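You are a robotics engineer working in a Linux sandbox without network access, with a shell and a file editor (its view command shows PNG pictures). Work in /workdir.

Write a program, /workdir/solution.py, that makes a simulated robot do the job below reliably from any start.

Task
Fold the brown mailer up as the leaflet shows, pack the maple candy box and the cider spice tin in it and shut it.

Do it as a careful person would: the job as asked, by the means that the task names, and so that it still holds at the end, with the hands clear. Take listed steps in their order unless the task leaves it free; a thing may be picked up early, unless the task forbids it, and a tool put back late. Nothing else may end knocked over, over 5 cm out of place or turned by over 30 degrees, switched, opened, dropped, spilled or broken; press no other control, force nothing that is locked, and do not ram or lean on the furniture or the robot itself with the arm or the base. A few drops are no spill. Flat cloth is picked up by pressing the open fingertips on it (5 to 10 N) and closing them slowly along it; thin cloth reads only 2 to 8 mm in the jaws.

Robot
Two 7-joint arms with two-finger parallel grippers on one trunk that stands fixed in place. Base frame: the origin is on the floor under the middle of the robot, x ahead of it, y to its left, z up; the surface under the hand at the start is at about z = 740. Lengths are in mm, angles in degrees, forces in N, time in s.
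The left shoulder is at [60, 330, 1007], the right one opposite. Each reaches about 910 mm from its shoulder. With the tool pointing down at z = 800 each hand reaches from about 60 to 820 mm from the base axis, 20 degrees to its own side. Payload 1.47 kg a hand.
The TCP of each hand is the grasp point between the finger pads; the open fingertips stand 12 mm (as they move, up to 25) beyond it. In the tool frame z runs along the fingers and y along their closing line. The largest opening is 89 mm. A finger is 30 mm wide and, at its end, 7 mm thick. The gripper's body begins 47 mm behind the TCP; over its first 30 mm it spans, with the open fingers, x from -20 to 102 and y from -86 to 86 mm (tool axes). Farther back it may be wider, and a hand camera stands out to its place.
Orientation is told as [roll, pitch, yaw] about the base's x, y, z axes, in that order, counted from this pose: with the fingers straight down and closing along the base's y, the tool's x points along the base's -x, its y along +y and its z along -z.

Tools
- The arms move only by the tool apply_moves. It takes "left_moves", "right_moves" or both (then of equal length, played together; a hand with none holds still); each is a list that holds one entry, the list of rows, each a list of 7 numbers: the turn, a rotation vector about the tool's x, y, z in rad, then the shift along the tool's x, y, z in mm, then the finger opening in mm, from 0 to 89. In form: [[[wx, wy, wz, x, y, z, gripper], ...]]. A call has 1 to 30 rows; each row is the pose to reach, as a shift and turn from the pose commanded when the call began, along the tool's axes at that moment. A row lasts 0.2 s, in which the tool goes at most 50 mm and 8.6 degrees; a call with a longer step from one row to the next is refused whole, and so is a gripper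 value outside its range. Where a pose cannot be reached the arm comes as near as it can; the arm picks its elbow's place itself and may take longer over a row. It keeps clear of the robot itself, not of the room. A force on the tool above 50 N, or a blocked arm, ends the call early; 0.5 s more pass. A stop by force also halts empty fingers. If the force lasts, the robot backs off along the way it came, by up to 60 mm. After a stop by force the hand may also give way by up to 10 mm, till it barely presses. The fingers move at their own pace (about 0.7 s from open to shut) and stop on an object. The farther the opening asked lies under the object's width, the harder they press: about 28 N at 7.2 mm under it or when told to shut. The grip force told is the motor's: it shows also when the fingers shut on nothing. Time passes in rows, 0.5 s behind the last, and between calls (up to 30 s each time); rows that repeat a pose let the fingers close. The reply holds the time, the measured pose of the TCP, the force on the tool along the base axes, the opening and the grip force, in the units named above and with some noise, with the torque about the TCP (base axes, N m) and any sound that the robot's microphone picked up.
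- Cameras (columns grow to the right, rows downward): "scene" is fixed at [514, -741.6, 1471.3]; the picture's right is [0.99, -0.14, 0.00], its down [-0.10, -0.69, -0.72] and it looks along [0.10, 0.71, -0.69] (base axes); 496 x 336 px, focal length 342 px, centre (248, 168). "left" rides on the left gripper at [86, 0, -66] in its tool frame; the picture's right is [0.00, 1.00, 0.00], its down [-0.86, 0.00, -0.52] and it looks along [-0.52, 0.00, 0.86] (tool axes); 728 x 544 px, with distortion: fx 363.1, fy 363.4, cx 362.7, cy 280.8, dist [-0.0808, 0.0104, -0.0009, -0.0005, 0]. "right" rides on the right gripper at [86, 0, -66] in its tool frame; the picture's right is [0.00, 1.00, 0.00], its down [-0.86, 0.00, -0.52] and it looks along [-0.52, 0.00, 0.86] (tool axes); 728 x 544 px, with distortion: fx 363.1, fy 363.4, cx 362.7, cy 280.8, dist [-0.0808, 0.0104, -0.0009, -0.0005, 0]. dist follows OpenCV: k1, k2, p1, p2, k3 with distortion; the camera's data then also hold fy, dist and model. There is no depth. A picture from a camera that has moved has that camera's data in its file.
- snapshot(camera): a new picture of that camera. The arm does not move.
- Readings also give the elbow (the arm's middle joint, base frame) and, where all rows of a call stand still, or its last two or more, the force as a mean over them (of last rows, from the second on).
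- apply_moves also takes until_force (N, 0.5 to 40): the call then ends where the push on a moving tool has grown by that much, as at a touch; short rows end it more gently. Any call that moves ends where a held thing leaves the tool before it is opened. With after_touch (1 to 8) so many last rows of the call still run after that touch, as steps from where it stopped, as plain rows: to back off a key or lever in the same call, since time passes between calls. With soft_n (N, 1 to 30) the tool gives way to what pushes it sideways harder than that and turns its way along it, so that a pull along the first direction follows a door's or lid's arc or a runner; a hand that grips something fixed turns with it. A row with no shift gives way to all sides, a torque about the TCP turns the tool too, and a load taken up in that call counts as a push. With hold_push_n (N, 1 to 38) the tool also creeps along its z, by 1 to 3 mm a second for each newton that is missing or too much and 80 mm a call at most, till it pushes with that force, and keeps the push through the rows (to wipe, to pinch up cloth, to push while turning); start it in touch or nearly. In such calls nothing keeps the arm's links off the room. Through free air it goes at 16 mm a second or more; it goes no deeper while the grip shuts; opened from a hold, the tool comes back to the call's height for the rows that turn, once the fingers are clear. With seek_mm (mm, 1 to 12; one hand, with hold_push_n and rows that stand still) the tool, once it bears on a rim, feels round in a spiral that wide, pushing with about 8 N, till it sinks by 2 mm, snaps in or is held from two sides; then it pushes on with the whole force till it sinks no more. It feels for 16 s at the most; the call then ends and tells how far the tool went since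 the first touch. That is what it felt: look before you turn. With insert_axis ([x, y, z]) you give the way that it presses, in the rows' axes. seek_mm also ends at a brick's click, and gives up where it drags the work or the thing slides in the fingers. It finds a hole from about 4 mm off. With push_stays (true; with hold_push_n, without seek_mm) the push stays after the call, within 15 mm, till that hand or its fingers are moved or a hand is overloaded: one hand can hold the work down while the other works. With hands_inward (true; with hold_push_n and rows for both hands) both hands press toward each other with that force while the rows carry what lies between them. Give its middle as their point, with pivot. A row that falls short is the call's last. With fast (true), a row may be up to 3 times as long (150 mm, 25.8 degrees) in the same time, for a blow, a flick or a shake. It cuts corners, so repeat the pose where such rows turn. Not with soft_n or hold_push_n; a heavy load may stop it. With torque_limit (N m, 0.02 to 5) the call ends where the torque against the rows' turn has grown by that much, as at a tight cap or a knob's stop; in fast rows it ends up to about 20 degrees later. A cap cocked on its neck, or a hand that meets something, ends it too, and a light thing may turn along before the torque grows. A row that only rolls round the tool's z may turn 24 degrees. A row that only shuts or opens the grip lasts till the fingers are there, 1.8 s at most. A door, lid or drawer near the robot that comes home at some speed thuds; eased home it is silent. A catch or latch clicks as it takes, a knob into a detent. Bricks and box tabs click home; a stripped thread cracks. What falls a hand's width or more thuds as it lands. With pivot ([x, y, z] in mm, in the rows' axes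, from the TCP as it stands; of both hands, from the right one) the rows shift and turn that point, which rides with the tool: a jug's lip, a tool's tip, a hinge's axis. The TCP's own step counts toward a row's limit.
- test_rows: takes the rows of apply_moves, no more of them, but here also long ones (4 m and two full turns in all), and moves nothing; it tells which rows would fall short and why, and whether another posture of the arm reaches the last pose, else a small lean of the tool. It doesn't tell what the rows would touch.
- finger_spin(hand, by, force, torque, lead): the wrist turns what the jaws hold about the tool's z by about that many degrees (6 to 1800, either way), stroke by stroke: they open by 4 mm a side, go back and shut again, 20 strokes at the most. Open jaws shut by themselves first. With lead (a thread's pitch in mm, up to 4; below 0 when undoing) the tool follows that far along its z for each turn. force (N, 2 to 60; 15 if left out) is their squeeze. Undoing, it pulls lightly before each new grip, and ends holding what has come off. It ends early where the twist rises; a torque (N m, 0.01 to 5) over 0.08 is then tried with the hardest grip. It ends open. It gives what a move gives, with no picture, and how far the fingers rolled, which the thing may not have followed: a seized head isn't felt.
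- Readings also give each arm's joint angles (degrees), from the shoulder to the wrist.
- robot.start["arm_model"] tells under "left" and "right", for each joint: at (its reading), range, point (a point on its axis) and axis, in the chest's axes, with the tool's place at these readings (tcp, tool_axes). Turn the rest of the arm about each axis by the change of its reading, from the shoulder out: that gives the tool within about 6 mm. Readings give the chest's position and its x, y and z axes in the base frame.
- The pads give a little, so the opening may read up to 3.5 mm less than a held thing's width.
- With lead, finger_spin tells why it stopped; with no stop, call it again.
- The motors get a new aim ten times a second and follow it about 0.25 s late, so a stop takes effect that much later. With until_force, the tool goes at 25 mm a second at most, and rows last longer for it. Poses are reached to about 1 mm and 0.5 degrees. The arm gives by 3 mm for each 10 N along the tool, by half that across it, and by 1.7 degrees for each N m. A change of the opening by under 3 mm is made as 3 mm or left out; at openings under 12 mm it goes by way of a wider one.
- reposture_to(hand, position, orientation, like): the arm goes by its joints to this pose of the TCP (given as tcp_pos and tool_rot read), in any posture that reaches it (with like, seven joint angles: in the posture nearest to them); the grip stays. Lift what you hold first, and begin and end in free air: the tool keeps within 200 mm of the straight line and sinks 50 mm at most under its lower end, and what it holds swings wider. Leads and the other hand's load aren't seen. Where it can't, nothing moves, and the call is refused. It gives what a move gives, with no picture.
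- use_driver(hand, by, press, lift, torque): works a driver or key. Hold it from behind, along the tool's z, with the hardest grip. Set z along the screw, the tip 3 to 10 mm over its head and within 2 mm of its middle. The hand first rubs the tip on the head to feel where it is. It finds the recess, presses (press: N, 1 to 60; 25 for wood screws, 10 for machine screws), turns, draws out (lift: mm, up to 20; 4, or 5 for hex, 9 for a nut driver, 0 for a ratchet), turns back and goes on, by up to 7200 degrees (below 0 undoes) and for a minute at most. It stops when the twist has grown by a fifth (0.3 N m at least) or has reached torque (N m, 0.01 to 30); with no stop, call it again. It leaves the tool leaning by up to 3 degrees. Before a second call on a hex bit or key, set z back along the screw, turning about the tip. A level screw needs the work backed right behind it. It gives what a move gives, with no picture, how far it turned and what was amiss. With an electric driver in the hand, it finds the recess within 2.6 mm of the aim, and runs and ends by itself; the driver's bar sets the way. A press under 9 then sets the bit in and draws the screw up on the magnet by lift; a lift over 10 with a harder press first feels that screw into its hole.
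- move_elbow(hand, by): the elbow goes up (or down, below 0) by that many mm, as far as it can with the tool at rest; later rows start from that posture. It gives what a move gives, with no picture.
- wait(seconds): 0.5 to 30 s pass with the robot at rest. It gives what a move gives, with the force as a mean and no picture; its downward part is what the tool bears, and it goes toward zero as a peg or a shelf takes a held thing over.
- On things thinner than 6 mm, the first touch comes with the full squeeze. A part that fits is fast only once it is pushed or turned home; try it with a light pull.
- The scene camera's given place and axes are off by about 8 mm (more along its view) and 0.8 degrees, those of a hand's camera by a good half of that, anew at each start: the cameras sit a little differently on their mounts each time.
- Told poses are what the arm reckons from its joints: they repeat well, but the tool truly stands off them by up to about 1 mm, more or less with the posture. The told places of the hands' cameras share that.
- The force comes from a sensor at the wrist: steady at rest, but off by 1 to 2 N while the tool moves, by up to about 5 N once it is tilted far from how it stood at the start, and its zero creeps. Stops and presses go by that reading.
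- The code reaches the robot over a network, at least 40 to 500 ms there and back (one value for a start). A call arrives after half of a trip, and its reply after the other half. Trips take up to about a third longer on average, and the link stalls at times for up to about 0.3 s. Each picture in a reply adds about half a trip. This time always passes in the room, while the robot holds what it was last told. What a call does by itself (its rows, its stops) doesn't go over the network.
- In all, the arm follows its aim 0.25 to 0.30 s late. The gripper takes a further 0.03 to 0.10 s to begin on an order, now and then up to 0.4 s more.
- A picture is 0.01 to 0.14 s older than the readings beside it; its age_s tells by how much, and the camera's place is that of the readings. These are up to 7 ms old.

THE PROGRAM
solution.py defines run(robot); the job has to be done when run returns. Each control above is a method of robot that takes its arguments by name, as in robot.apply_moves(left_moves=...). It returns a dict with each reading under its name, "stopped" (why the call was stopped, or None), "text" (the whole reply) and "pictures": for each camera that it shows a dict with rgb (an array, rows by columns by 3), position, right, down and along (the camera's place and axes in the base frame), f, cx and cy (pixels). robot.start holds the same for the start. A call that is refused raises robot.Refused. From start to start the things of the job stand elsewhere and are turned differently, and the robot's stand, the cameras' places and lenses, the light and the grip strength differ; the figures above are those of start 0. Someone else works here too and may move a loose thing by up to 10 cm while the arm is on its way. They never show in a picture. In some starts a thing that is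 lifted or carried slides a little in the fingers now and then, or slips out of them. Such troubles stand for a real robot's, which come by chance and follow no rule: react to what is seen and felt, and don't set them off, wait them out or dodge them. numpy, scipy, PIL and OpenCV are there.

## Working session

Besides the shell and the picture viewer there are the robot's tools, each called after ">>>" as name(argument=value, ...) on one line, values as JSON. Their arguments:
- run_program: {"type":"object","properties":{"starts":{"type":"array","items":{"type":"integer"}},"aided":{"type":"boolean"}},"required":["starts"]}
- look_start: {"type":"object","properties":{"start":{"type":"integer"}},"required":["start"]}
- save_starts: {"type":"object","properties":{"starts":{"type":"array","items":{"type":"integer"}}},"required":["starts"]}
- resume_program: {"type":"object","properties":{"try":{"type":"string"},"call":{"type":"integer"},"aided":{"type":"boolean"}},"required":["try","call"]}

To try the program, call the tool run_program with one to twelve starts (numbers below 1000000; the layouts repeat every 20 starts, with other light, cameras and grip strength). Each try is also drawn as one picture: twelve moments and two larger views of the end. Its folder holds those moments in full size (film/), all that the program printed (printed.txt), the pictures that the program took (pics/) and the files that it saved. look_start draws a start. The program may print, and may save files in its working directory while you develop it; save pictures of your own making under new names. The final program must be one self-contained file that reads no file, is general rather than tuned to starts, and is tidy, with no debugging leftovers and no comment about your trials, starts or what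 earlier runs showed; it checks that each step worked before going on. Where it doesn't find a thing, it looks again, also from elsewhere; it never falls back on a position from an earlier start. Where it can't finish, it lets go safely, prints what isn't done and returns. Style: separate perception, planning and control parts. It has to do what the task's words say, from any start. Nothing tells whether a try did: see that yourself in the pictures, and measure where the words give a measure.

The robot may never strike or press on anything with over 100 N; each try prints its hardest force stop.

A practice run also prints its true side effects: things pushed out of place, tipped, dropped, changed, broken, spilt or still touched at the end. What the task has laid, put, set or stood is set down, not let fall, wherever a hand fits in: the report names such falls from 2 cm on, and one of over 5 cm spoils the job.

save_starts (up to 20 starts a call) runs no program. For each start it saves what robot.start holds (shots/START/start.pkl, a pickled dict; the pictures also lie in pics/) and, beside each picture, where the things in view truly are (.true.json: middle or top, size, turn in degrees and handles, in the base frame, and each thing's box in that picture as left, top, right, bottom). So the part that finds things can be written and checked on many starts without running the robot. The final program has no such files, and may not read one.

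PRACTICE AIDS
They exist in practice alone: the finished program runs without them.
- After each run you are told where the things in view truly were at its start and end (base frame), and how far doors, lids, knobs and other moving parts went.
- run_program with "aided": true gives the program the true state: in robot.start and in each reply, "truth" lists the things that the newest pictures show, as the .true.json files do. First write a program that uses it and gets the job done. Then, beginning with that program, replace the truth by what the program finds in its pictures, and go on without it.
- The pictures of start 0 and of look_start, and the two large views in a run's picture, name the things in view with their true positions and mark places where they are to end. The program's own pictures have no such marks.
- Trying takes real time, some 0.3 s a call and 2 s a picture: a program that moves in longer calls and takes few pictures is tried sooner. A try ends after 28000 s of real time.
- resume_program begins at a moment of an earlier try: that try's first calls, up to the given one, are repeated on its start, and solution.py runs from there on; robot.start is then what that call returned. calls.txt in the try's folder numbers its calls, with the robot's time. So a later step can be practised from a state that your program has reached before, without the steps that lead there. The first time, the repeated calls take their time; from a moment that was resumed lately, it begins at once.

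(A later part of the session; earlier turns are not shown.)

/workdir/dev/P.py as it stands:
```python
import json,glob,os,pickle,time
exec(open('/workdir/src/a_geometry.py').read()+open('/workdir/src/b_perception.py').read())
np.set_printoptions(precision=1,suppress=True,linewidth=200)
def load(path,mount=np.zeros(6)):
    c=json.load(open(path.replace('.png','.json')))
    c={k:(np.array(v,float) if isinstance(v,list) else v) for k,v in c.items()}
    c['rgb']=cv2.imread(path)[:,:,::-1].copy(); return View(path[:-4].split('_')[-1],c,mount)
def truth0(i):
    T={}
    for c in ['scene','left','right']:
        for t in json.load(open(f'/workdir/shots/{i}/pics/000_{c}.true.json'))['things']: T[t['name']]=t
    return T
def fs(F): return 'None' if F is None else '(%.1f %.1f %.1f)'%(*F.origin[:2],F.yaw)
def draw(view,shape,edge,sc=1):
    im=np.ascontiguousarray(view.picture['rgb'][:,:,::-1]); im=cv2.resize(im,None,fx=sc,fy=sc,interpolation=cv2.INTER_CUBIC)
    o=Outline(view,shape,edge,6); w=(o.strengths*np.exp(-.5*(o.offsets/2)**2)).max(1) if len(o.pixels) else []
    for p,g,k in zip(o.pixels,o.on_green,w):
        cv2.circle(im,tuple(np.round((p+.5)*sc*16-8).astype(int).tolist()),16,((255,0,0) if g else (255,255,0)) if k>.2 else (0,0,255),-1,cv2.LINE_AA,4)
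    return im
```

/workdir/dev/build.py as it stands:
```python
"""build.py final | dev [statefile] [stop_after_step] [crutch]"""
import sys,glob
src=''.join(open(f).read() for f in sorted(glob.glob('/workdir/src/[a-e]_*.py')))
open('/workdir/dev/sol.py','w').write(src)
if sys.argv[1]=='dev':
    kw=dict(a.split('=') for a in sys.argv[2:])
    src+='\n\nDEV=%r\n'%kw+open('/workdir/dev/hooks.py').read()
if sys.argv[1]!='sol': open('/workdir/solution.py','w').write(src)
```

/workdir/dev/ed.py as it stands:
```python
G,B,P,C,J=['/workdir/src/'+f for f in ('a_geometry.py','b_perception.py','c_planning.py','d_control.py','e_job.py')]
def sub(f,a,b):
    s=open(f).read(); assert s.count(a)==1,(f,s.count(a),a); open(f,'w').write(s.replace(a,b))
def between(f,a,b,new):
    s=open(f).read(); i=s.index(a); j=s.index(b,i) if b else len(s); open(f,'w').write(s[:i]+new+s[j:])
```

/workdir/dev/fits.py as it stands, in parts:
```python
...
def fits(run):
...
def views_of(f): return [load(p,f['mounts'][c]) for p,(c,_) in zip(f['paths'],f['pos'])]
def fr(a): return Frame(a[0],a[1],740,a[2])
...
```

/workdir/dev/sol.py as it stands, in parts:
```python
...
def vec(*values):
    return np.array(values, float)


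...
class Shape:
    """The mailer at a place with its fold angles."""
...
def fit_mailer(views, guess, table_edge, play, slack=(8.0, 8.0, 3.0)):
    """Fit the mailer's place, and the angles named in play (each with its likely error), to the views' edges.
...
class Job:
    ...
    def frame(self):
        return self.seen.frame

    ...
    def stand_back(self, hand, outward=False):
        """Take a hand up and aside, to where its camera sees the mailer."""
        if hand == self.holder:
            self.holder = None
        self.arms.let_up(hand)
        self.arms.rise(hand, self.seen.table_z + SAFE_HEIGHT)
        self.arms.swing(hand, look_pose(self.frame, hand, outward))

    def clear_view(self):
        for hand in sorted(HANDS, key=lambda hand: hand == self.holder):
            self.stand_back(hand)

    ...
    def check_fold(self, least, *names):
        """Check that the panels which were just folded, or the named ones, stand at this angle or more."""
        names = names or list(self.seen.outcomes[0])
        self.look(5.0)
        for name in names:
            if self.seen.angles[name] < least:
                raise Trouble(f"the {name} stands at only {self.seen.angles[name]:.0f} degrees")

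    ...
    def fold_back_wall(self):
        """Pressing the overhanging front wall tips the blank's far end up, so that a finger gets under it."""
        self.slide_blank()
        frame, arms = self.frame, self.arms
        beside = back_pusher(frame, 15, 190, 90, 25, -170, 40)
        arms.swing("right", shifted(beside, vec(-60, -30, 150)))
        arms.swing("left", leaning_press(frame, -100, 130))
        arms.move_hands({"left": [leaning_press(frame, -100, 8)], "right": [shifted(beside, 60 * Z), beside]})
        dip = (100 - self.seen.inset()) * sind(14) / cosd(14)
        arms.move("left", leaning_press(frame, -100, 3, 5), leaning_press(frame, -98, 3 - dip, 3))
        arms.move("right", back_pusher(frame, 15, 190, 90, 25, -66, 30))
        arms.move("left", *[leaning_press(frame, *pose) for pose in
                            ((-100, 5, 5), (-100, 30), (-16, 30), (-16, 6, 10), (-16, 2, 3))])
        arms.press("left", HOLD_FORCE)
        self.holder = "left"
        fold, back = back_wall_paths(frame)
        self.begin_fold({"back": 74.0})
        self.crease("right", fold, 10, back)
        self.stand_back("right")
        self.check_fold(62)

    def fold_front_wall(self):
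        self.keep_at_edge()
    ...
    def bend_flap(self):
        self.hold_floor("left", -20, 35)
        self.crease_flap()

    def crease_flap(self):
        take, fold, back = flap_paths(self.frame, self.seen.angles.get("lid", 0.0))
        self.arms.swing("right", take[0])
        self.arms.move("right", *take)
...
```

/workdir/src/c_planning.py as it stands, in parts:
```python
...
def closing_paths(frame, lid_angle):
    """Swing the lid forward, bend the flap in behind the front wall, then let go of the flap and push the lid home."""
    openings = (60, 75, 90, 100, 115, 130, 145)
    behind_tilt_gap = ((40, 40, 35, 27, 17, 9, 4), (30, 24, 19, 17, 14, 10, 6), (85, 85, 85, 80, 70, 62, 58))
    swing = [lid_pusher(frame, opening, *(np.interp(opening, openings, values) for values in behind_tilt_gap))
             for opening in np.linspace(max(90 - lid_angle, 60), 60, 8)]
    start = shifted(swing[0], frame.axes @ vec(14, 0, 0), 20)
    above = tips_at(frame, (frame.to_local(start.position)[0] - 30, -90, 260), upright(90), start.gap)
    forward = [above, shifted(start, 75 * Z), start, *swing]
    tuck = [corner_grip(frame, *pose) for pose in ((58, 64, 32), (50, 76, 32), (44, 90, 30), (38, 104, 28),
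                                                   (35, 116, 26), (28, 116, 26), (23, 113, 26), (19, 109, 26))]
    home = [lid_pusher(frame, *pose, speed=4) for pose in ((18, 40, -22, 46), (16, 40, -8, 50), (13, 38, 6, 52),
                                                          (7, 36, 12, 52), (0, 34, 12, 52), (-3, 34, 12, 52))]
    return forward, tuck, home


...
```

View /workdir/pics/a.png

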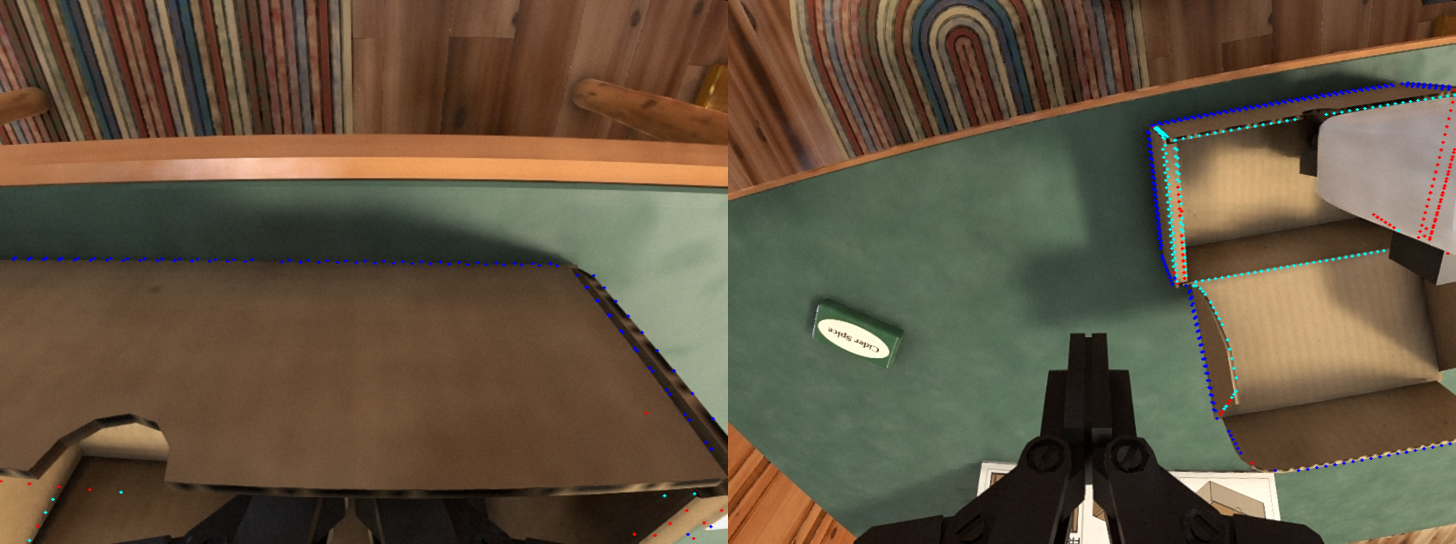

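```bash
cd /workdir/dev; cat > /tmp/h1.py <<'E'
import sys; sys.path.insert(0,'/workdir/dev')
from fits import *
for run,n in (('040_start3',227),('040_start1',213),('040_start4',223)):
  f=[f for f in fits(run) if f['n']==n][0]; V=views_of(f); E=fr(f['edge'])
  for lid in (-55,-27.5,0):
    for flap in (64,32):
        r=fit_mailer(V,Shape(fr(f['guess'][0]),{**f['guess'][1],'lid':lid,'flap':flap}),E,f['play'])
        print(run,lid,flap,'->',round(r.shape.angles['lid']),round(r.shape.angles['flap']),round(r.evidence),round(r.quality,2),vec(*r.shape.frame.origin[:2],r.shape.frame.yaw)-f['true'])
E
python3 /tmp/h1.py
```

```text
040_start3 -55 64 -> -49 66 298 0.8 [-0.5 -1.6 -0.5]
040_start3 -55 32 -> -44 34 148 0.78 [-0.5 -1.9 -0.6]
040_start3 -27.5 64 -> -41 65 346 0.84 [-0.4 -2.6 -0.7]
040_start3 -27.5 32 -> -39 32 183 0.79 [-0.4 -2.7 -0.7]
040_start3 0 64 -> -19 64 84 0.75 [-0.4 -2.8 -0.7]
040_start3 0 32 -> -18 43 215 0.77 [-0.4 -2.8 -0.7]
040_start1 -55 64 -> -52 62 400 0.87 [ 0.4 -0.1 -0.1]
040_start1 -55 32 -> -51 33 393 0.86 [ 0.4 -0.1 -0.1]
040_start1 -27.5 64 -> -51 62 399 0.87 [ 0.4 -0.1 -0.2]
040_start1 -27.5 32 -> -48 34 392 0.86 [ 0.4 -0.1 -0.2]
040_start1 0 64 -> -10 66 -45 0.72 [ 0.4 -0.1 -0.1]
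040_start1 0 32 -> -7 30 157 0.75 [ 0.4 -0.1 -0.1]
040_start4 -55 64 -> -50 63 346 0.82 [-0.3 -0.2 -0.4]
040_start4 -55 32 -> -48 33 347 0.82 [-0.3 -0.2 -0.4]
040_start4 -27.5 64 -> -48 61 347 0.82 [-0.4 -0.3 -0.4]
040_start4 -27.5 32 -> -46 34 345 0.82 [-0.4 -0.3 -0.4]
040_start4 0 64 -> -18 65 90 0.76 [-0.3 -0.3 -0.4]
040_start4 0 32 -> -17 33 201 0.76 [-0.3 -0.3 -0.4]
```

```bash
cd /workdir/dev; cat > /tmp/e1.py <<'E'
import sys; sys.path.insert(0,'/workdir/dev')
from ed import *
sub(J,"""        self.crease_flap()

    def crease_flap""","""        self.crease_flap()
        self.clear_view()
        self.check_fold(45, "flap")

    def crease_flap""")
sub(J,"""        self.stand_back("right")
        self.check_fold(45, "flap")

    def shut_lid""","""        self.stand_back("right")

    def shut_lid""")
sub(J,"""            self.crease_flap()
        forward""","""            self.crease_flap()
            self.check_fold(45, "flap")
        forward""")
sub(P,"frame.axes @ vec(14, 0, 0), 20)","frame.axes @ vec(17, 0, 0), 20)")
E
python3 /tmp/e1.py; python3 dry.py 0 | grep -v "fold \|lock "; python3 build.py dev quiet=1
```

```text
start 0 goal [467. -10.] t=530 calls=260 pics=62
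   draw the box onto the tabl: lid -1 #135 left pad-1 bw90 tip[49. 85. 70.]
   draw the box onto the tabl: left wing -1 #135 left pad1 bw90 tip[49. 85. 70.]
   bend the lid's left wing: swing 16 #150 left left wing
   bend the lid's right wing: swing 16 #168 right right wing
   bend the tuck flap: swing 15 #185 left left wing
```

>>> run_program(starts=[6,8,10,11,12,13], aided=true)

```text
start 6: the program ran to its end; ended at 688 s after 307 calls; force stops 0; side effects: none; picture: runs/041_start6/film.png
truly, at the start (base frame, mm): brown mailer middle [594.0, -68.0, 741.0], turned -80.0 degrees; maple candy box middle [563.0, 291.0, 748.0], turned -156.0 degrees; brown mailer inside top [598.0, -67.0, 743.0], turned -80.0 degrees; cider spice tin middle [605.0, -324.0, 748.0], turned 19.0 degrees; brown mailer left inner wall middle [559.0, 122.0, 741.0], turned to 0.0 degrees (shut 90.0, open 0.0); brown mailer left front ear middle [492.0, 34.0, 741.0], turned to -0.0 degrees (shut 90.0, open 0.0); brown mailer left wall top middle [565.0, 90.0, 741.0], turned to 0.0 degrees (shut 90.0, open 0.0); brown mailer left outer wall middle [571.0, 58.0, 741.0], turned to -0.0 degrees (shut 90.0, open 0.0); brown mailer left back ear middle [653.0, 63.0, 741.0], turned to 0.0 degrees (shut 90.0, open 0.0); brown mailer front wall middle [512.0, -83.0, 741.0], turned to 0.0 degrees (shut 90.0, open 0.0); brown mailer right front ear middle [534.0, -200.0, 741.0], turned to -0.0 degrees (shut 90.0, open 0.0); brown mailer left lid wing middle [737.0, 69.0, 741.0], turned to 0.0 degrees (shut 90.0, open 0.0); brown mailer back wall middle [676.0, -53.0, 741.0], turned to -0.0 degrees (shut 90.0, open 0.0); brown mailer right outer wall middle [617.0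, -194.0, 741.0], turned to -0.0 degrees (shut 90.0, open 0.0); brown mailer right wall top middle [623.0, -226.0, 741.0], turned to 0.0 degrees (shut 90.0, open 0.0); brown mailer right inner wall middle [629.0, -258.0, 741.0], turned to 0.0 degrees (shut 90.0, open 0.0)
truly, at the end (base frame, mm): brown mailer middle [517.0, -21.0, 741.0], turned -91.0 degrees; brown mailer right wall top middle [514.0, -116.0, 800.0], turned to 91.6 degrees (shut 90.0, open 0.0); brown mailer left wall top middle [519.0, 74.0, 801.0], turned to 87.6 degrees (shut 90.0, open 0.0); brown mailer right lid wing middle [515.0, -105.0, 778.0], turned to 96.1 degrees (shut 90.0, open 0.0); brown mailer left lid wing middle [519.0, 64.0, 778.0], turned to 96.0 degrees (shut 90.0, open 0.0); brown mailer right outer wall middle [514.0, -119.0, 771.0], turned to 89.5 degrees (shut 90.0, open 0.0); brown mailer left outer wall middle [519.0, 78.0, 771.0], turned to 89.5 degrees (shut 90.0, open 0.0); brown mailer left inner wall middle [519.0, 71.0, 772.0], turned to 91.7 degrees (shut 90.0, open 0.0); brown mailer right inner wall middle [515.0, -112.0, 771.0], turned to 87.7 degrees (shut 90.0, open 0.0); brown mailer right front ear middle [484.0, -115.0, 770.0], turned to 89.5 degrees (shut 90.0, open 0.0); brown mailer left front ear middle [488.0, 75.0, 770.0], turned to 89.5 degrees (shut 90.0, open 0.0); brown mailer lid middle [517.0, -21.0, 800.0], turned to 89.9 degrees (shut 90.0, open 0.0); brown mailer tuck flap middle [465.0, -20.0, 772.0], turned to 89.7 degrees (shut 90.0, open 0.0); brown mailer front wall middle [462.0, -19.0, 771.0], turned to 89.2 degrees (shut 90.0, open 0.0); brown mailer back wall middle [570.0, -22.0, 771.0], turned to 91.1 degrees (shut 90.0, open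 0.0)
truly, parts that move: brown mailer left inner wall turns from 90 (shut) to 0 (open) degrees: 0 at the start, 0 to 98.9 on the way, 91.7 at the end; brown mailer left front ear turns from 90 (shut) to 0 (open) degrees: -0 at the start, -0 to 155.5 on the way, 89.5 at the end; brown mailer left wall top turns from 90 (shut) to 0 (open) degrees: 0 at the start, 0 to 99 on the way, 87.6 at the end; brown mailer left outer wall turns from 90 (shut) to 0 (open) degrees: -0 at the start, -0 to 90.4 on the way, 89.5 at the end; brown mailer left back ear turns from 90 (shut) to 0 (open) degrees: 0 at the start, 0 to 155.2 on the way, 89.5 at the end; brown mailer front wall turns from 90 (shut) to 0 (open) degrees: 0 at the start, -1.2 to 131.8 on the way, 89.2 at the end; brown mailer right front ear turns from 90 (shut) to 0 (open) degrees: -0 at the start, -0 to 160.4 on the way, 89.5 at the end; brown mailer left lid wing turns from 90 (shut) to 0 (open) degrees: 0 at the start, 0 to 163.6 on the way, 96 at the end
  cal True [592.8 -67.9  10.1] [-1.   0.3 -0.3] edge [441.3   0.   -0.3]
  38 MOVED brown [-2.  0.  7.] to [471.0, -11.0, 749.0]
  305 fit q0.88 ev621 ALT [515.4 -19.8  -1.6] e[-1.2  0.8 -0.6] LID91/90 TF86
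END 307 688.3

start 8: the program ran to its end; ended at 755 s after 301 calls; force stops 0; side effects: none; picture: runs/041_start8/film.png
truly, at the start (base frame, mm): brown mailer middle [570.0, 29.0, 741.0], turned -128.0 degrees; maple candy box middle [546.0, 337.0, 748.0], turned -35.0 degrees; brown mailer inside top [573.0, 26.0, 743.0], turned -128.0 degrees; cider spice tin middle [575.0, -349.0, 748.0], turned 69.0 degrees; brown mailer left front ear middle [578.0, 173.0, 741.0], turned to -0.0 degrees (shut 90.0, open 0.0); brown mailer left inner wall middle [688.0, 182.0, 741.0], turned to 0.0 degrees (shut 90.0, open 0.0); brown mailer left wall top middle [669.0, 156.0, 741.0], turned to 0.0 degrees (shut 90.0, open 0.0); brown mailer left outer wall middle [648.0, 130.0, 741.0], turned to -0.0 degrees (shut 90.0, open 0.0); brown mailer front wall middle [504.0, 80.0, 741.0], turned to 0.0 degrees (shut 90.0, open 0.0); brown mailer right inner wall middle [452.0, -124.0, 741.0], turned to 0.0 degrees (shut 90.0, open 0.0); brown mailer left back ear middle [708.0, 73.0, 741.0], turned to 0.0 degrees (shut 90.0, open 0.0); brown mailer right wall top middle [472.0, -98.0, 741.0], turned to 0.0 degrees (shut 90.0, open 0.0); brown mailer right outer wall middle [492.0, -72.0, 741.0], turned to -0.0 degrees (shut 90.0, open 0.0); brown mailer right back ear middle [563.0, -115.0, 741.0], turned to 0.0 degrees (shut 90.0, open 0.0); brown mailer right front ear middle [433.0, -15.0, 741.0], turned to -0.0 degrees (shut 90.0, open 0.0); brown mailer back wall middle [636.0, -22.0, 741.0], turned to -0.0 degrees (shut 90.0, open 0.0)
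truly, at the end (base frame, mm): brown mailer middle [469.0, -20.0, 741.0], turned -90.0 degrees; brown mailer right wall top middle [469.0, -115.0, 801.0], turned to 89.4 degrees (shut 90.0, open 0.0); brown mailer left wall top middle [470.0, 76.0, 801.0], turned to 89.5 degrees (shut 90.0, open 0.0); brown mailer right lid wing middle [470.0, -104.0, 777.0], turned to 96.8 degrees (shut 90.0, open 0.0); brown mailer left lid wing middle [471.0, 65.0, 777.0], turned to 96.8 degrees (shut 90.0, open 0.0); brown mailer right outer wall middle [469.0, -118.0, 771.0], turned to 89.5 degrees (shut 90.0, open 0.0); brown mailer left outer wall middle [470.0, 79.0, 771.0], turned to 89.5 degrees (shut 90.0, open 0.0); brown mailer right inner wall middle [469.0, -111.0, 772.0], turned to 89.9 degrees (shut 90.0, open 0.0); brown mailer left inner wall middle [470.0, 72.0, 772.0], turned to 89.8 degrees (shut 90.0, open 0.0); brown mailer right front ear middle [438.0, -115.0, 770.0], turned to 89.5 degrees (shut 90.0, open 0.0); brown mailer left front ear middle [439.0, 76.0, 770.0], turned to 89.5 degrees (shut 90.0, open 0.0); brown mailer lid middle [470.0, -20.0, 799.0], turned to 90.9 degrees (shut 90.0, open 0.0); brown mailer tuck flap middle [418.0, -19.0, 771.0], turned to 88.6 degrees (shut 90.0, open 0.0); brown mailer front wall middle [415.0, -19.0, 771.0], turned to 89.2 degrees (shut 90.0, open 0.0); brown mailer back wall middle [523.0, -20.0, 771.0], turned to 91.1 degrees (shut 90.0, open 0.0)
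truly, parts that move: brown mailer left front ear turns from 90 (shut) to 0 (open) degrees: -0 at the start, -1 to 157.6 on the way, 89.5 at the end; brown mailer left inner wall turns from 90 (shut) to 0 (open) degrees: 0 at the start, 0 to 98.9 on the way, 89.8 at the end; brown mailer left wall top turns from 90 (shut) to 0 (open) degrees: 0 at the start, 0 to 98.1 on the way, 89.5 at the end; brown mailer left outer wall turns from 90 (shut) to 0 (open) degrees: -0 at the start, -0 to 89.6 on the way, 89.5 at the end; brown mailer front wall turns from 90 (shut) to 0 (open) degrees: 0 at the start, -1.2 to 132.2 on the way, 89.2 at the end; brown mailer right inner wall turns from 90 (shut) to 0 (open) degrees: 0 at the start, 0 to 101.3 on the way, 89.9 at the end; brown mailer left back ear turns from 90 (shut) to 0 (open) degrees: 0 at the start, 0 to 152.8 on the way, 89.5 at the end; brown mailer right wall top turns from 90 (shut) to 0 (open) degrees: 0 at the start, 0 to 97.9 on the way, 89.4 at the end
  cal True [570.3  28.4 -37.6] [ 0.3 -0.6 -0. ] edge [392.5   0.   -0. ]
  34 MOVED brown [-2.  0.  7.] to [421.0, -11.0, 749.0]
END 301 755.0

start 10: the program ran to its end; ended at 663 s after 302 calls; force stops 0; side effects: none; picture: runs/041_start10/film.png
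truly, at the start (base frame, mm): brown mailer middle [592.0, -94.0, 741.0], turned -56.0 degrees; maple candy box middle [598.0, 295.0, 748.0], turned -13.0 degrees; brown mailer inside top [595.0, -92.0, 743.0], turned -56.0 degrees; cider spice tin middle [593.0, -410.0, 748.0], turned -14.0 degrees; brown mailer left inner wall middle [485.0, 66.0, 741.0], turned to 0.0 degrees (shut 90.0, open 0.0); brown mailer right front ear middle [589.0, -239.0, 741.0], turned to -0.0 degrees (shut 90.0, open 0.0); brown mailer left wall top middle [503.0, 40.0, 741.0], turned to 0.0 degrees (shut 90.0, open 0.0); brown mailer front wall middle [523.0, -140.0, 741.0], turned to 0.0 degrees (shut 90.0, open 0.0); brown mailer left outer wall middle [521.0, 12.0, 741.0], turned to -0.0 degrees (shut 90.0, open 0.0); brown mailer left back ear middle [595.0, 50.0, 741.0], turned to 0.0 degrees (shut 90.0, open 0.0); brown mailer left front ear middle [458.0, -41.0, 741.0], turned to -0.0 degrees (shut 90.0, open 0.0); brown mailer right outer wall middle [663.0, -201.0, 741.0], turned to -0.0 degrees (shut 90.0, open 0.0); brown mailer right wall top middle [681.0, -228.0, 741.0], turned to 0.0 degrees (shut 90.0, open 0.0); brown mailer right inner wall middle [699.0, -255.0, 741.0], turned to 0.0 degrees (shut 90.0, open 0.0); brown mailer left lid wing middle [670.0, 88.0, 741.0], turned to 0.0 degrees (shut 90.0, open 0.0); brown mailer right back ear middle [726.0, -148.0, 741.0], turned to 0.0 degrees (shut 90.0, open 0.0)
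truly, at the end (base frame, mm): brown mailer middle [517.0, -20.0, 741.0], turned -91.0 degrees; brown mailer right wall top middle [515.0, -115.0, 801.0], turned to 88.5 degrees (shut 90.0, open 0.0); brown mailer left wall top middle [518.0, 75.0, 801.0], turned to 88.4 degrees (shut 90.0, open 0.0); brown mailer right lid wing middle [516.0, -105.0, 777.0], turned to 95.5 degrees (shut 90.0, open 0.0); brown mailer left lid wing middle [519.0, 65.0, 777.0], turned to 95.5 degrees (shut 90.0, open 0.0); brown mailer right outer wall middle [515.0, -118.0, 771.0], turned to 89.5 degrees (shut 90.0, open 0.0); brown mailer left outer wall middle [518.0, 79.0, 771.0], turned to 89.5 degrees (shut 90.0, open 0.0); brown mailer right inner wall middle [515.0, -111.0, 772.0], turned to 90.8 degrees (shut 90.0, open 0.0); brown mailer left inner wall middle [518.0, 71.0, 772.0], turned to 91.0 degrees (shut 90.0, open 0.0); brown mailer right front ear middle [484.0, -114.0, 770.0], turned to 89.5 degrees (shut 90.0, open 0.0); brown mailer left front ear middle [488.0, 76.0, 770.0], turned to 89.5 degrees (shut 90.0, open 0.0); brown mailer lid middle [517.0, -20.0, 798.0], turned to 91.2 degrees (shut 90.0, open 0.0); brown mailer tuck flap middle [465.0, -19.0, 770.0], turned to 88.3 degrees (shut 90.0, open 0.0); brown mailer front wall middle [462.0, -19.0, 771.0], turned to 89.2 degrees (shut 90.0, open 0.0); brown mailer back wall middle [570.0, -21.0, 771.0], turned to 91.1 degrees (shut 90.0, open 0.0)
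truly, parts that move: brown mailer left inner wall turns from 90 (shut) to 0 (open) degrees: 0 at the start, 0 to 99.1 on the way, 91 at the end; brown mailer right front ear turns from 90 (shut) to 0 (open) degrees: -0 at the start, -0 to 162.6 on the way, 89.5 at the end; brown mailer left wall top turns from 90 (shut) to 0 (open) degrees: 0 at the start, 0 to 98.1 on the way, 88.4 at the end; brown mailer front wall turns from 90 (shut) to 0 (open) degrees: 0 at the start, -1.1 to 132.7 on the way, 89.2 at the end; brown mailer left outer wall turns from 90 (shut) to 0 (open) degrees: -0 at the start, -0 to 89.6 on the way, 89.5 at the end; brown mailer left back ear turns from 90 (shut) to 0 (open) degrees: 0 at the start, 0 to 150.9 on the way, 89.5 at the end; brown mailer left front ear turns from 90 (shut) to 0 (open) degrees: -0 at the start, -0 to 156.2 on the way, 89.5 at the end; brown mailer right outer wall turns from 90 (shut) to 0 (open) degrees: -0 at the start, -0 to 90.5 on the way, 89.5 at the end
  cal True [592.1 -94.6  33.6] [ 0.1 -0.2  0.1] edge [442.    0.    0.1]
  34 MOVED brown [-2.  0.  7.] to [470.0, -9.0, 749.0]
END 302 662.6

start 11: the program ran to its end; ended at 715 s after 309 calls; force stops 0; side effects: none; picture: runs/041_start11/film.png
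truly, at the start (base frame, mm): brown mailer middle [565.0, 42.0, 741.0], turned -81.0 degrees; maple candy box middle [577.0, 441.0, 748.0], turned 62.0 degrees; brown mailer inside top [569.0, 43.0, 743.0], turned -81.0 degrees; cider spice tin middle [552.0, -243.0, 748.0], turned -71.0 degrees; brown mailer right front ear middle [503.0, -89.0, 741.0], turned to -0.0 degrees (shut 90.0, open 0.0); brown mailer right wall top middle [591.0, -117.0, 741.0], turned to 0.0 degrees (shut 90.0, open 0.0); brown mailer right outer wall middle [586.0, -84.0, 741.0], turned to -0.0 degrees (shut 90.0, open 0.0); brown mailer right inner wall middle [597.0, -148.0, 741.0], turned to 0.0 degrees (shut 90.0, open 0.0); brown mailer front wall middle [483.0, 28.0, 741.0], turned to 0.0 degrees (shut 90.0, open 0.0); brown mailer left front ear middle [464.0, 145.0, 741.0], turned to -0.0 degrees (shut 90.0, open 0.0); brown mailer left inner wall middle [533.0, 233.0, 741.0], turned to 0.0 degrees (shut 90.0, open 0.0); brown mailer left wall top middle [538.0, 201.0, 741.0], turned to 0.0 degrees (shut 90.0, open 0.0); brown mailer left outer wall middle [544.0, 168.0, 741.0], turned to -0.0 degrees (shut 90.0, open 0.0); brown mailer right back ear middle [665.0, -61.0, 741.0], turned to 0.0 degrees (shut 90.0, open 0.0); brown mailer left back ear middle [626.0, 173.0, 741.0], turned to 0.0 degrees (shut 90.0, open 0.0); brown mailer back wall middle [647.0, 56.0, 741.0], turned to -0.0 degrees (shut 90.0, open 0.0)
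truly, at the end (base frame, mm): brown mailer middle [469.0, -21.0, 741.0], turned -91.0 degrees; brown mailer left wall top middle [471.0, 74.0, 801.0], turned to 89.8 degrees (shut 90.0, open 0.0); brown mailer right wall top middle [468.0, -116.0, 800.0], turned to 91.6 degrees (shut 90.0, open 0.0); brown mailer left lid wing middle [471.0, 64.0, 777.0], turned to 96.0 degrees (shut 90.0, open 0.0); brown mailer right lid wing middle [469.0, -106.0, 777.0], turned to 96.0 degrees (shut 90.0, open 0.0); brown mailer left outer wall middle [471.0, 77.0, 771.0], turned to 89.5 degrees (shut 90.0, open 0.0); brown mailer right outer wall middle [468.0, -120.0, 771.0], turned to 89.5 degrees (shut 90.0, open 0.0); brown mailer left inner wall middle [470.0, 70.0, 772.0], turned to 89.5 degrees (shut 90.0, open 0.0); brown mailer right inner wall middle [468.0, -113.0, 771.0], turned to 87.7 degrees (shut 90.0, open 0.0); brown mailer left front ear middle [440.0, 74.0, 770.0], turned to 89.5 degrees (shut 90.0, open 0.0); brown mailer right front ear middle [438.0, -116.0, 770.0], turned to 89.5 degrees (shut 90.0, open 0.0); brown mailer lid middle [470.0, -21.0, 799.0], turned to 90.7 degrees (shut 90.0, open 0.0); brown mailer tuck flap middle [418.0, -21.0, 771.0], turned to 88.8 degrees (shut 90.0, open 0.0); brown mailer front wall middle [415.0, -21.0, 771.0], turned to 89.2 degrees (shut 90.0, open 0.0); brown mailer back wall middle [523.0, -22.0, 771.0], turned to 91.1 degrees (shut 90.0, open 0.0)
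truly, parts that move: brown mailer right front ear turns from 90 (shut) to 0 (open) degrees: -0 at the start, -0 to 162.5 on the way, 89.5 at the end; brown mailer right wall top turns from 90 (shut) to 0 (open) degrees: 0 at the start, 0 to 98.9 on the way, 91.6 at the end; brown mailer right outer wall turns from 90 (shut) to 0 (open) degrees: -0 at the start, -0 to 90.4 on the way, 89.5 at the end; brown mailer right inner wall turns from 90 (shut) to 0 (open) degrees: 0 at the start, 0 to 98.9 on the way, 87.7 at the end; brown mailer front wall turns from 90 (shut) to 0 (open) degrees: 0 at the start, -1.1 to 133.9 on the way, 89.2 at the end; brown mailer left front ear turns from 90 (shut) to 0 (open) degrees: -0 at the start, -0 to 163.2 on the way, 89.5 at the end; brown mailer left inner wall turns from 90 (shut) to 0 (open) degrees: 0 at the start, 0 to 98.5 on the way, 89.5 at the end; brown mailer left wall top turns from 90 (shut) to 0 (open) degrees: 0 at the start, 0 to 97.9 on the way, 89.8 at the end
  cal True [565.2  41.9   9.5] [ 0.2 -0.1  0.1] edge [392.4   0.    0. ]
  34 MOVED brown [-2.  0.  7.] to [420.0, 21.0, 749.0]
  119 fit q0.75 ev69 ALT [422.7  20.5  -4.2] e[ 1.6 -0.3 -0.3] BW90/91 FW91/92 LFE96/90
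  238 maple None
END 309 714.9

start 12: the program ran to its end; ended at 710 s after 301 calls; force stops 0; side effects: none; picture: runs/041_start12/film.png
truly, at the start (base frame, mm): brown mailer middle [558.0, -71.0, 741.0], turned -72.0 degrees; maple candy box middle [517.0, 299.0, 748.0], turned 71.0 degrees; brown mailer inside top [561.0, -70.0, 743.0], turned -72.0 degrees; cider spice tin middle [580.0, -377.0, 748.0], turned 109.0 degrees; brown mailer left inner wall middle [497.0, 113.0, 741.0], turned to 0.0 degrees (shut 90.0, open 0.0); brown mailer left wall top middle [507.0, 82.0, 741.0], turned to 0.0 degrees (shut 90.0, open 0.0); brown mailer right front ear middle [517.0, -209.0, 741.0], turned to -0.0 degrees (shut 90.0, open 0.0); brown mailer left outer wall middle [518.0, 51.0, 741.0], turned to -0.0 degrees (shut 90.0, open 0.0); brown mailer left front ear middle [443.0, 16.0, 741.0], turned to -0.0 degrees (shut 90.0, open 0.0); brown mailer front wall middle [479.0, -97.0, 741.0], turned to 0.0 degrees (shut 90.0, open 0.0); brown mailer left back ear middle [599.0, 68.0, 741.0], turned to 0.0 degrees (shut 90.0, open 0.0); brown mailer right outer wall middle [598.0, -192.0, 741.0], turned to -0.0 degrees (shut 90.0, open 0.0); brown mailer right wall top middle [608.0, -224.0, 741.0], turned to 0.0 degrees (shut 90.0, open 0.0); brown mailer right inner wall middle [618.0, -254.0, 741.0], turned to 0.0 degrees (shut 90.0, open 0.0); brown mailer left lid wing middle [681.0, 84.0, 741.0], turned to 0.0 degrees (shut 90.0, open 0.0); brown mailer right back ear middle [673.0, -158.0, 741.0], turned to 0.0 degrees (shut 90.0, open 0.0)
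truly, at the end (base frame, mm): brown mailer middle [468.0, -20.0, 741.0], turned -90.0 degrees; brown mailer right wall top middle [468.0, -115.0, 801.0], turned to 90.2 degrees (shut 90.0, open 0.0); brown mailer left wall top middle [469.0, 75.0, 801.0], turned to 89.2 degrees (shut 90.0, open 0.0); brown mailer left lid wing middle [470.0, 64.0, 777.0], turned to 97.6 degrees (shut 90.0, open 0.0); brown mailer right lid wing middle [469.0, -104.0, 777.0], turned to 98.9 degrees (shut 90.0, open 0.0); brown mailer right outer wall middle [468.0, -119.0, 771.0], turned to 89.5 degrees (shut 90.0, open 0.0); brown mailer left outer wall middle [469.0, 79.0, 771.0], turned to 89.5 degrees (shut 90.0, open 0.0); brown mailer left inner wall middle [469.0, 71.0, 772.0], turned to 90.1 degrees (shut 90.0, open 0.0); brown mailer right inner wall middle [468.0, -111.0, 772.0], turned to 89.1 degrees (shut 90.0, open 0.0); brown mailer right front ear middle [437.0, -115.0, 770.0], turned to 89.5 degrees (shut 90.0, open 0.0); brown mailer left front ear middle [439.0, 75.0, 770.0], turned to 89.5 degrees (shut 90.0, open 0.0); brown mailer lid middle [469.0, -20.0, 798.0], turned to 91.2 degrees (shut 90.0, open 0.0); brown mailer tuck flap middle [417.0, -20.0, 770.0], turned to 88.3 degrees (shut 90.0, open 0.0); brown mailer front wall middle [414.0, -20.0, 771.0], turned to 89.2 degrees (shut 90.0, open 0.0); brown mailer back wall middle [522.0, -20.0, 771.0], turned to 91.1 degrees (shut 90.0, open 0.0)
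truly, parts that move: brown mailer left inner wall turns from 90 (shut) to 0 (open) degrees: 0 at the start, 0 to 99.6 on the way, 90.1 at the end; brown mailer left wall top turns from 90 (shut) to 0 (open) degrees: 0 at the start, 0 to 98.2 on the way, 89.2 at the end; brown mailer right front ear turns from 90 (shut) to 0 (open) degrees: -0 at the start, -0 to 160.2 on the way, 89.5 at the end; brown mailer left outer wall turns from 90 (shut) to 0 (open) degrees: -0 at the start, -0 to 89.7 on the way, 89.5 at the end; brown mailer left front ear turns from 90 (shut) to 0 (open) degrees: -0 at the start, -0 to 157.8 on the way, 89.5 at the end; brown mailer front wall turns from 90 (shut) to 0 (open) degrees: 0 at the start, -1.1 to 133 on the way, 89.2 at the end; brown mailer left back ear turns from 90 (shut) to 0 (open) degrees: 0 at the start, 0 to 152.5 on the way, 89.5 at the end; brown mailer right outer wall turns from 90 (shut) to 0 (open) degrees: -0 at the start, -0 to 90.5 on the way, 89.5 at the end
  cal True [557.6 -71.4  18.2] [ 0.  -0.6  0. ] edge [392.1   0.   -0. ]
  34 MOVED brown [-2.  0.  7.] to [420.0, -9.0, 749.0]
END 301 709.6

start 13: the program ran to its end; ended at 710 s after 302 calls; force stops 0; side effects: none; picture: runs/041_start13/film.png
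truly, at the start (base frame, mm): brown mailer middle [548.0, -69.0, 741.0], turned -119.0 degrees; maple candy box middle [586.0, 233.0, 748.0], turned 72.0 degrees; brown mailer inside top [552.0, -71.0, 743.0], turned -119.0 degrees; cider spice tin middle [558.0, -439.0, 748.0], turned -82.0 degrees; brown mailer left front ear middle [534.0, 75.0, 741.0], turned to -0.0 degrees (shut 90.0, open 0.0); brown mailer front wall middle [476.0, -29.0, 741.0], turned to 0.0 degrees (shut 90.0, open 0.0); brown mailer left outer wall middle [611.0, 43.0, 741.0], turned to -0.0 degrees (shut 90.0, open 0.0); brown mailer left wall top middle [626.0, 72.0, 741.0], turned to 0.0 degrees (shut 90.0, open 0.0); brown mailer left inner wall middle [642.0, 100.0, 741.0], turned to 0.0 degrees (shut 90.0, open 0.0); brown mailer right inner wall middle [455.0, -238.0, 741.0], turned to 0.0 degrees (shut 90.0, open 0.0); brown mailer right wall top middle [470.0, -210.0, 741.0], turned to 0.0 degrees (shut 90.0, open 0.0); brown mailer right outer wall middle [486.0, -181.0, 741.0], turned to -0.0 degrees (shut 90.0, open 0.0); brown mailer right front ear middle [419.0, -133.0, 741.0], turned to -0.0 degrees (shut 90.0, open 0.0); brown mailer right back ear middle [563.0, -213.0, 741.0], turned to 0.0 degrees (shut 90.0, open 0.0); brown mailer left back ear middle [678.0, -5.0, 741.0], turned to 0.0 degrees (shut 90.0, open 0.0); brown mailer back wall middle [622.0, -110.0, 741.0], turned to -0.0 degrees (shut 90.0, open 0.0)
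truly, at the end (base frame, mm): brown mailer middle [468.0, -18.0, 741.0], turned -91.0 degrees; brown mailer right wall top middle [467.0, -113.0, 800.0], turned to 90.6 degrees (shut 90.0, open 0.0); brown mailer left wall top middle [470.0, 77.0, 801.0], turned to 89.3 degrees (shut 90.0, open 0.0); brown mailer right lid wing middle [467.0, -102.0, 778.0], turned to 99.1 degrees (shut 90.0, open 0.0); brown mailer left lid wing middle [470.0, 66.0, 778.0], turned to 97.6 degrees (shut 90.0, open 0.0); brown mailer right outer wall middle [466.0, -117.0, 771.0], turned to 89.5 degrees (shut 90.0, open 0.0); brown mailer left outer wall middle [470.0, 80.0, 771.0], turned to 89.5 degrees (shut 90.0, open 0.0); brown mailer right inner wall middle [467.0, -110.0, 771.0], turned to 88.7 degrees (shut 90.0, open 0.0); brown mailer left inner wall middle [470.0, 73.0, 772.0], turned to 90.0 degrees (shut 90.0, open 0.0); brown mailer right front ear middle [436.0, -113.0, 770.0], turned to 89.5 degrees (shut 90.0, open 0.0); brown mailer left front ear middle [439.0, 77.0, 770.0], turned to 89.5 degrees (shut 90.0, open 0.0); brown mailer lid middle [469.0, -18.0, 800.0], turned to 89.7 degrees (shut 90.0, open 0.0); brown mailer tuck flap middle [417.0, -17.0, 773.0], turned to 89.9 degrees (shut 90.0, open 0.0); brown mailer front wall middle [414.0, -17.0, 771.0], turned to 89.2 degrees (shut 90.0, open 0.0); brown mailer back wall middle [522.0, -19.0, 771.0], turned to 91.1 degrees (shut 90.0, open 0.0)
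truly, parts that move: brown mailer left front ear turns from 90 (shut) to 0 (open) degrees: -0 at the start, -0 to 158.6 on the way, 89.5 at the end; brown mailer front wall turns from 90 (shut) to 0 (open) degrees: 0 at the start, -1.2 to 132.3 on the way, 89.2 at the end; brown mailer left outer wall turns from 90 (shut) to 0 (open) degrees: -0 at the start, -0 to 89.8 on the way, 89.5 at the end; brown mailer left wall top turns from 90 (shut) to 0 (open) degrees: 0 at the start, 0 to 98.5 on the way, 89.3 at the end; brown mailer left inner wall turns from 90 (shut) to 0 (open) degrees: 0 at the start, 0 to 98.9 on the way, 90 at the end; brown mailer right inner wall turns from 90 (shut) to 0 (open) degrees: 0 at the start, 0 to 99.2 on the way, 88.7 at the end; brown mailer right wall top turns from 90 (shut) to 0 (open) degrees: 0 at the start, 0 to 98.3 on the way, 90.6 at the end; brown mailer right outer wall turns from 90 (shut) to 0 (open) degrees: -0 at the start, -0 to 90.5 on the way, 89.5 at the end
  cal True [548.1 -68.8 -29. ] [-0.3  0.2 -0.1] edge [391.9   0.   -0. ]
  34 MOVED brown [-1.  1.  7.] to [420.0, -21.0, 749.0]
  300 fit q0.88 ev610 ALT [466.9 -17.5  -0.9] e[-1.5  0.9  0.1] LID92/90 TF90
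END 302 710.1
```

```bash
cd /workdir; grep -H "packed.*True" runs/04[01]*/log.txt | sed 's/runs.//; s/.log.txt: */ /' ; grep -H "MOVED" runs/041*/log.txt | grep -v brown | awk '{print $1,$2,$4,$5,$6,$7,$8}' | sed 's/runs.041_//; s/.log.txt://' | tr '\n' ';' | cut -c1-1500; python3 dev/build.py final; wc -l solution.py; awk 'length>120' solution.py; python3 -m pyflakes solution.py 2>&1 | head
```

```text
040_start1 239 packed maple True [ 2.6  0.2 11. ]
040_start1 262 packed cider True [ 1.6  1.  27. ]
040_start3 252 packed maple True [ 1.1  0.9 11. ]
040_start3 275 packed cider True [ 2.2 -1.1 27. ]
040_start4 248 packed maple True [ 3.3  0.9 11. ]
040_start4 272 packed cider True [ 1.2  2.  27. ]
040_start5 254 packed maple True [ 1.5 -0.9 11. ]
040_start5 277 packed cider True [ 0.3  0.  27. ]
041_start10 250 packed maple True [ 2.1  1.4 11. ]
041_start10 274 packed cider True [ 3.1 -0.6 27. ]
041_start11 258 packed maple True [ 1.1 -0.1 11. ]
041_start11 281 packed cider True [ 0.1  0.9 27. ]
041_start12 250 packed maple True [ 1.6 -0.7 11. ]
041_start12 273 packed cider True [ 1.9  1.3 27. ]
041_start13 251 packed maple True [ 1.3  1.6 11. ]
041_start13 274 packed cider True [ 2.1 -0.4 27. ]
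041_start6 256 packed maple True [ 1.2 -0.6 11. ]
041_start6 279 packed cider True [ 3.3 -0.5 27. ]
041_start8 250 packed maple True [ 2.1 -0.5 11. ]
041_start8 273 packed cider True [ 3.  -0.6 27. ]
start10 242 maple [ -76. -313. 39.];start10 243 maple [ 0. 0. -27.];start10 244 maple [ 0. 0. -9.];start10 265 cider [-70. 392. 50.] to;start10 266 cider [ 0. -1. -10.];start10 267 cider [ 0. 1. -21.];start11 237 maple [-10. 58. 0.] to;start11 249 maple [ -94. -520. 49.];start11 250 maple [ 0. 0. -10.];start11 251 maple [ 0. 0. -27.];start11 252 maple [ 0. 0. -9.];start11 273 cider [-80. 224. 40.] to;start11 274 cider [ 1. -1. -20.];start12 242 maple [ -47. -319. 41.];start12 243 maple [ 1. -1. -27.];start12 244 maple [ 0. 0. -11.];start12 265 cider [-105. 358. 40.] to;start12 266 cider [ -1. 0. -21.];start13 242 maple [-115. -249. 40.] to;start13 243 maple [ 0. 0. -26.];start13 244 maple [ 0. 0. -11.];start13 266 cider [-86. 421. 40.] to;start13 267 cider [ 1. 1. -20.];start6 21 cider [ 0. -30. 1.];start6 247 maple [ -42. -314. 71.];start6 248 maple [ 0. 1. -31.];start6 249 maple [ -1. 0. -27.];start6 250 maple [ 0. 0. -10.];start6 271 cider [-83. 337. 35.] to;start6 272 cider [ 0. 0. -16.];start8 242 maple [ -73. -356. 40.];start8 243 maple [ -1. 0. -28.];start8 244 maple [ 1. 0. -9.];start8 265 cider [-102. 330. 40.] to;start8 266 cider [ 1. 0. -21.];
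1697 solution.py
python3.13: No module named pyflakes
```

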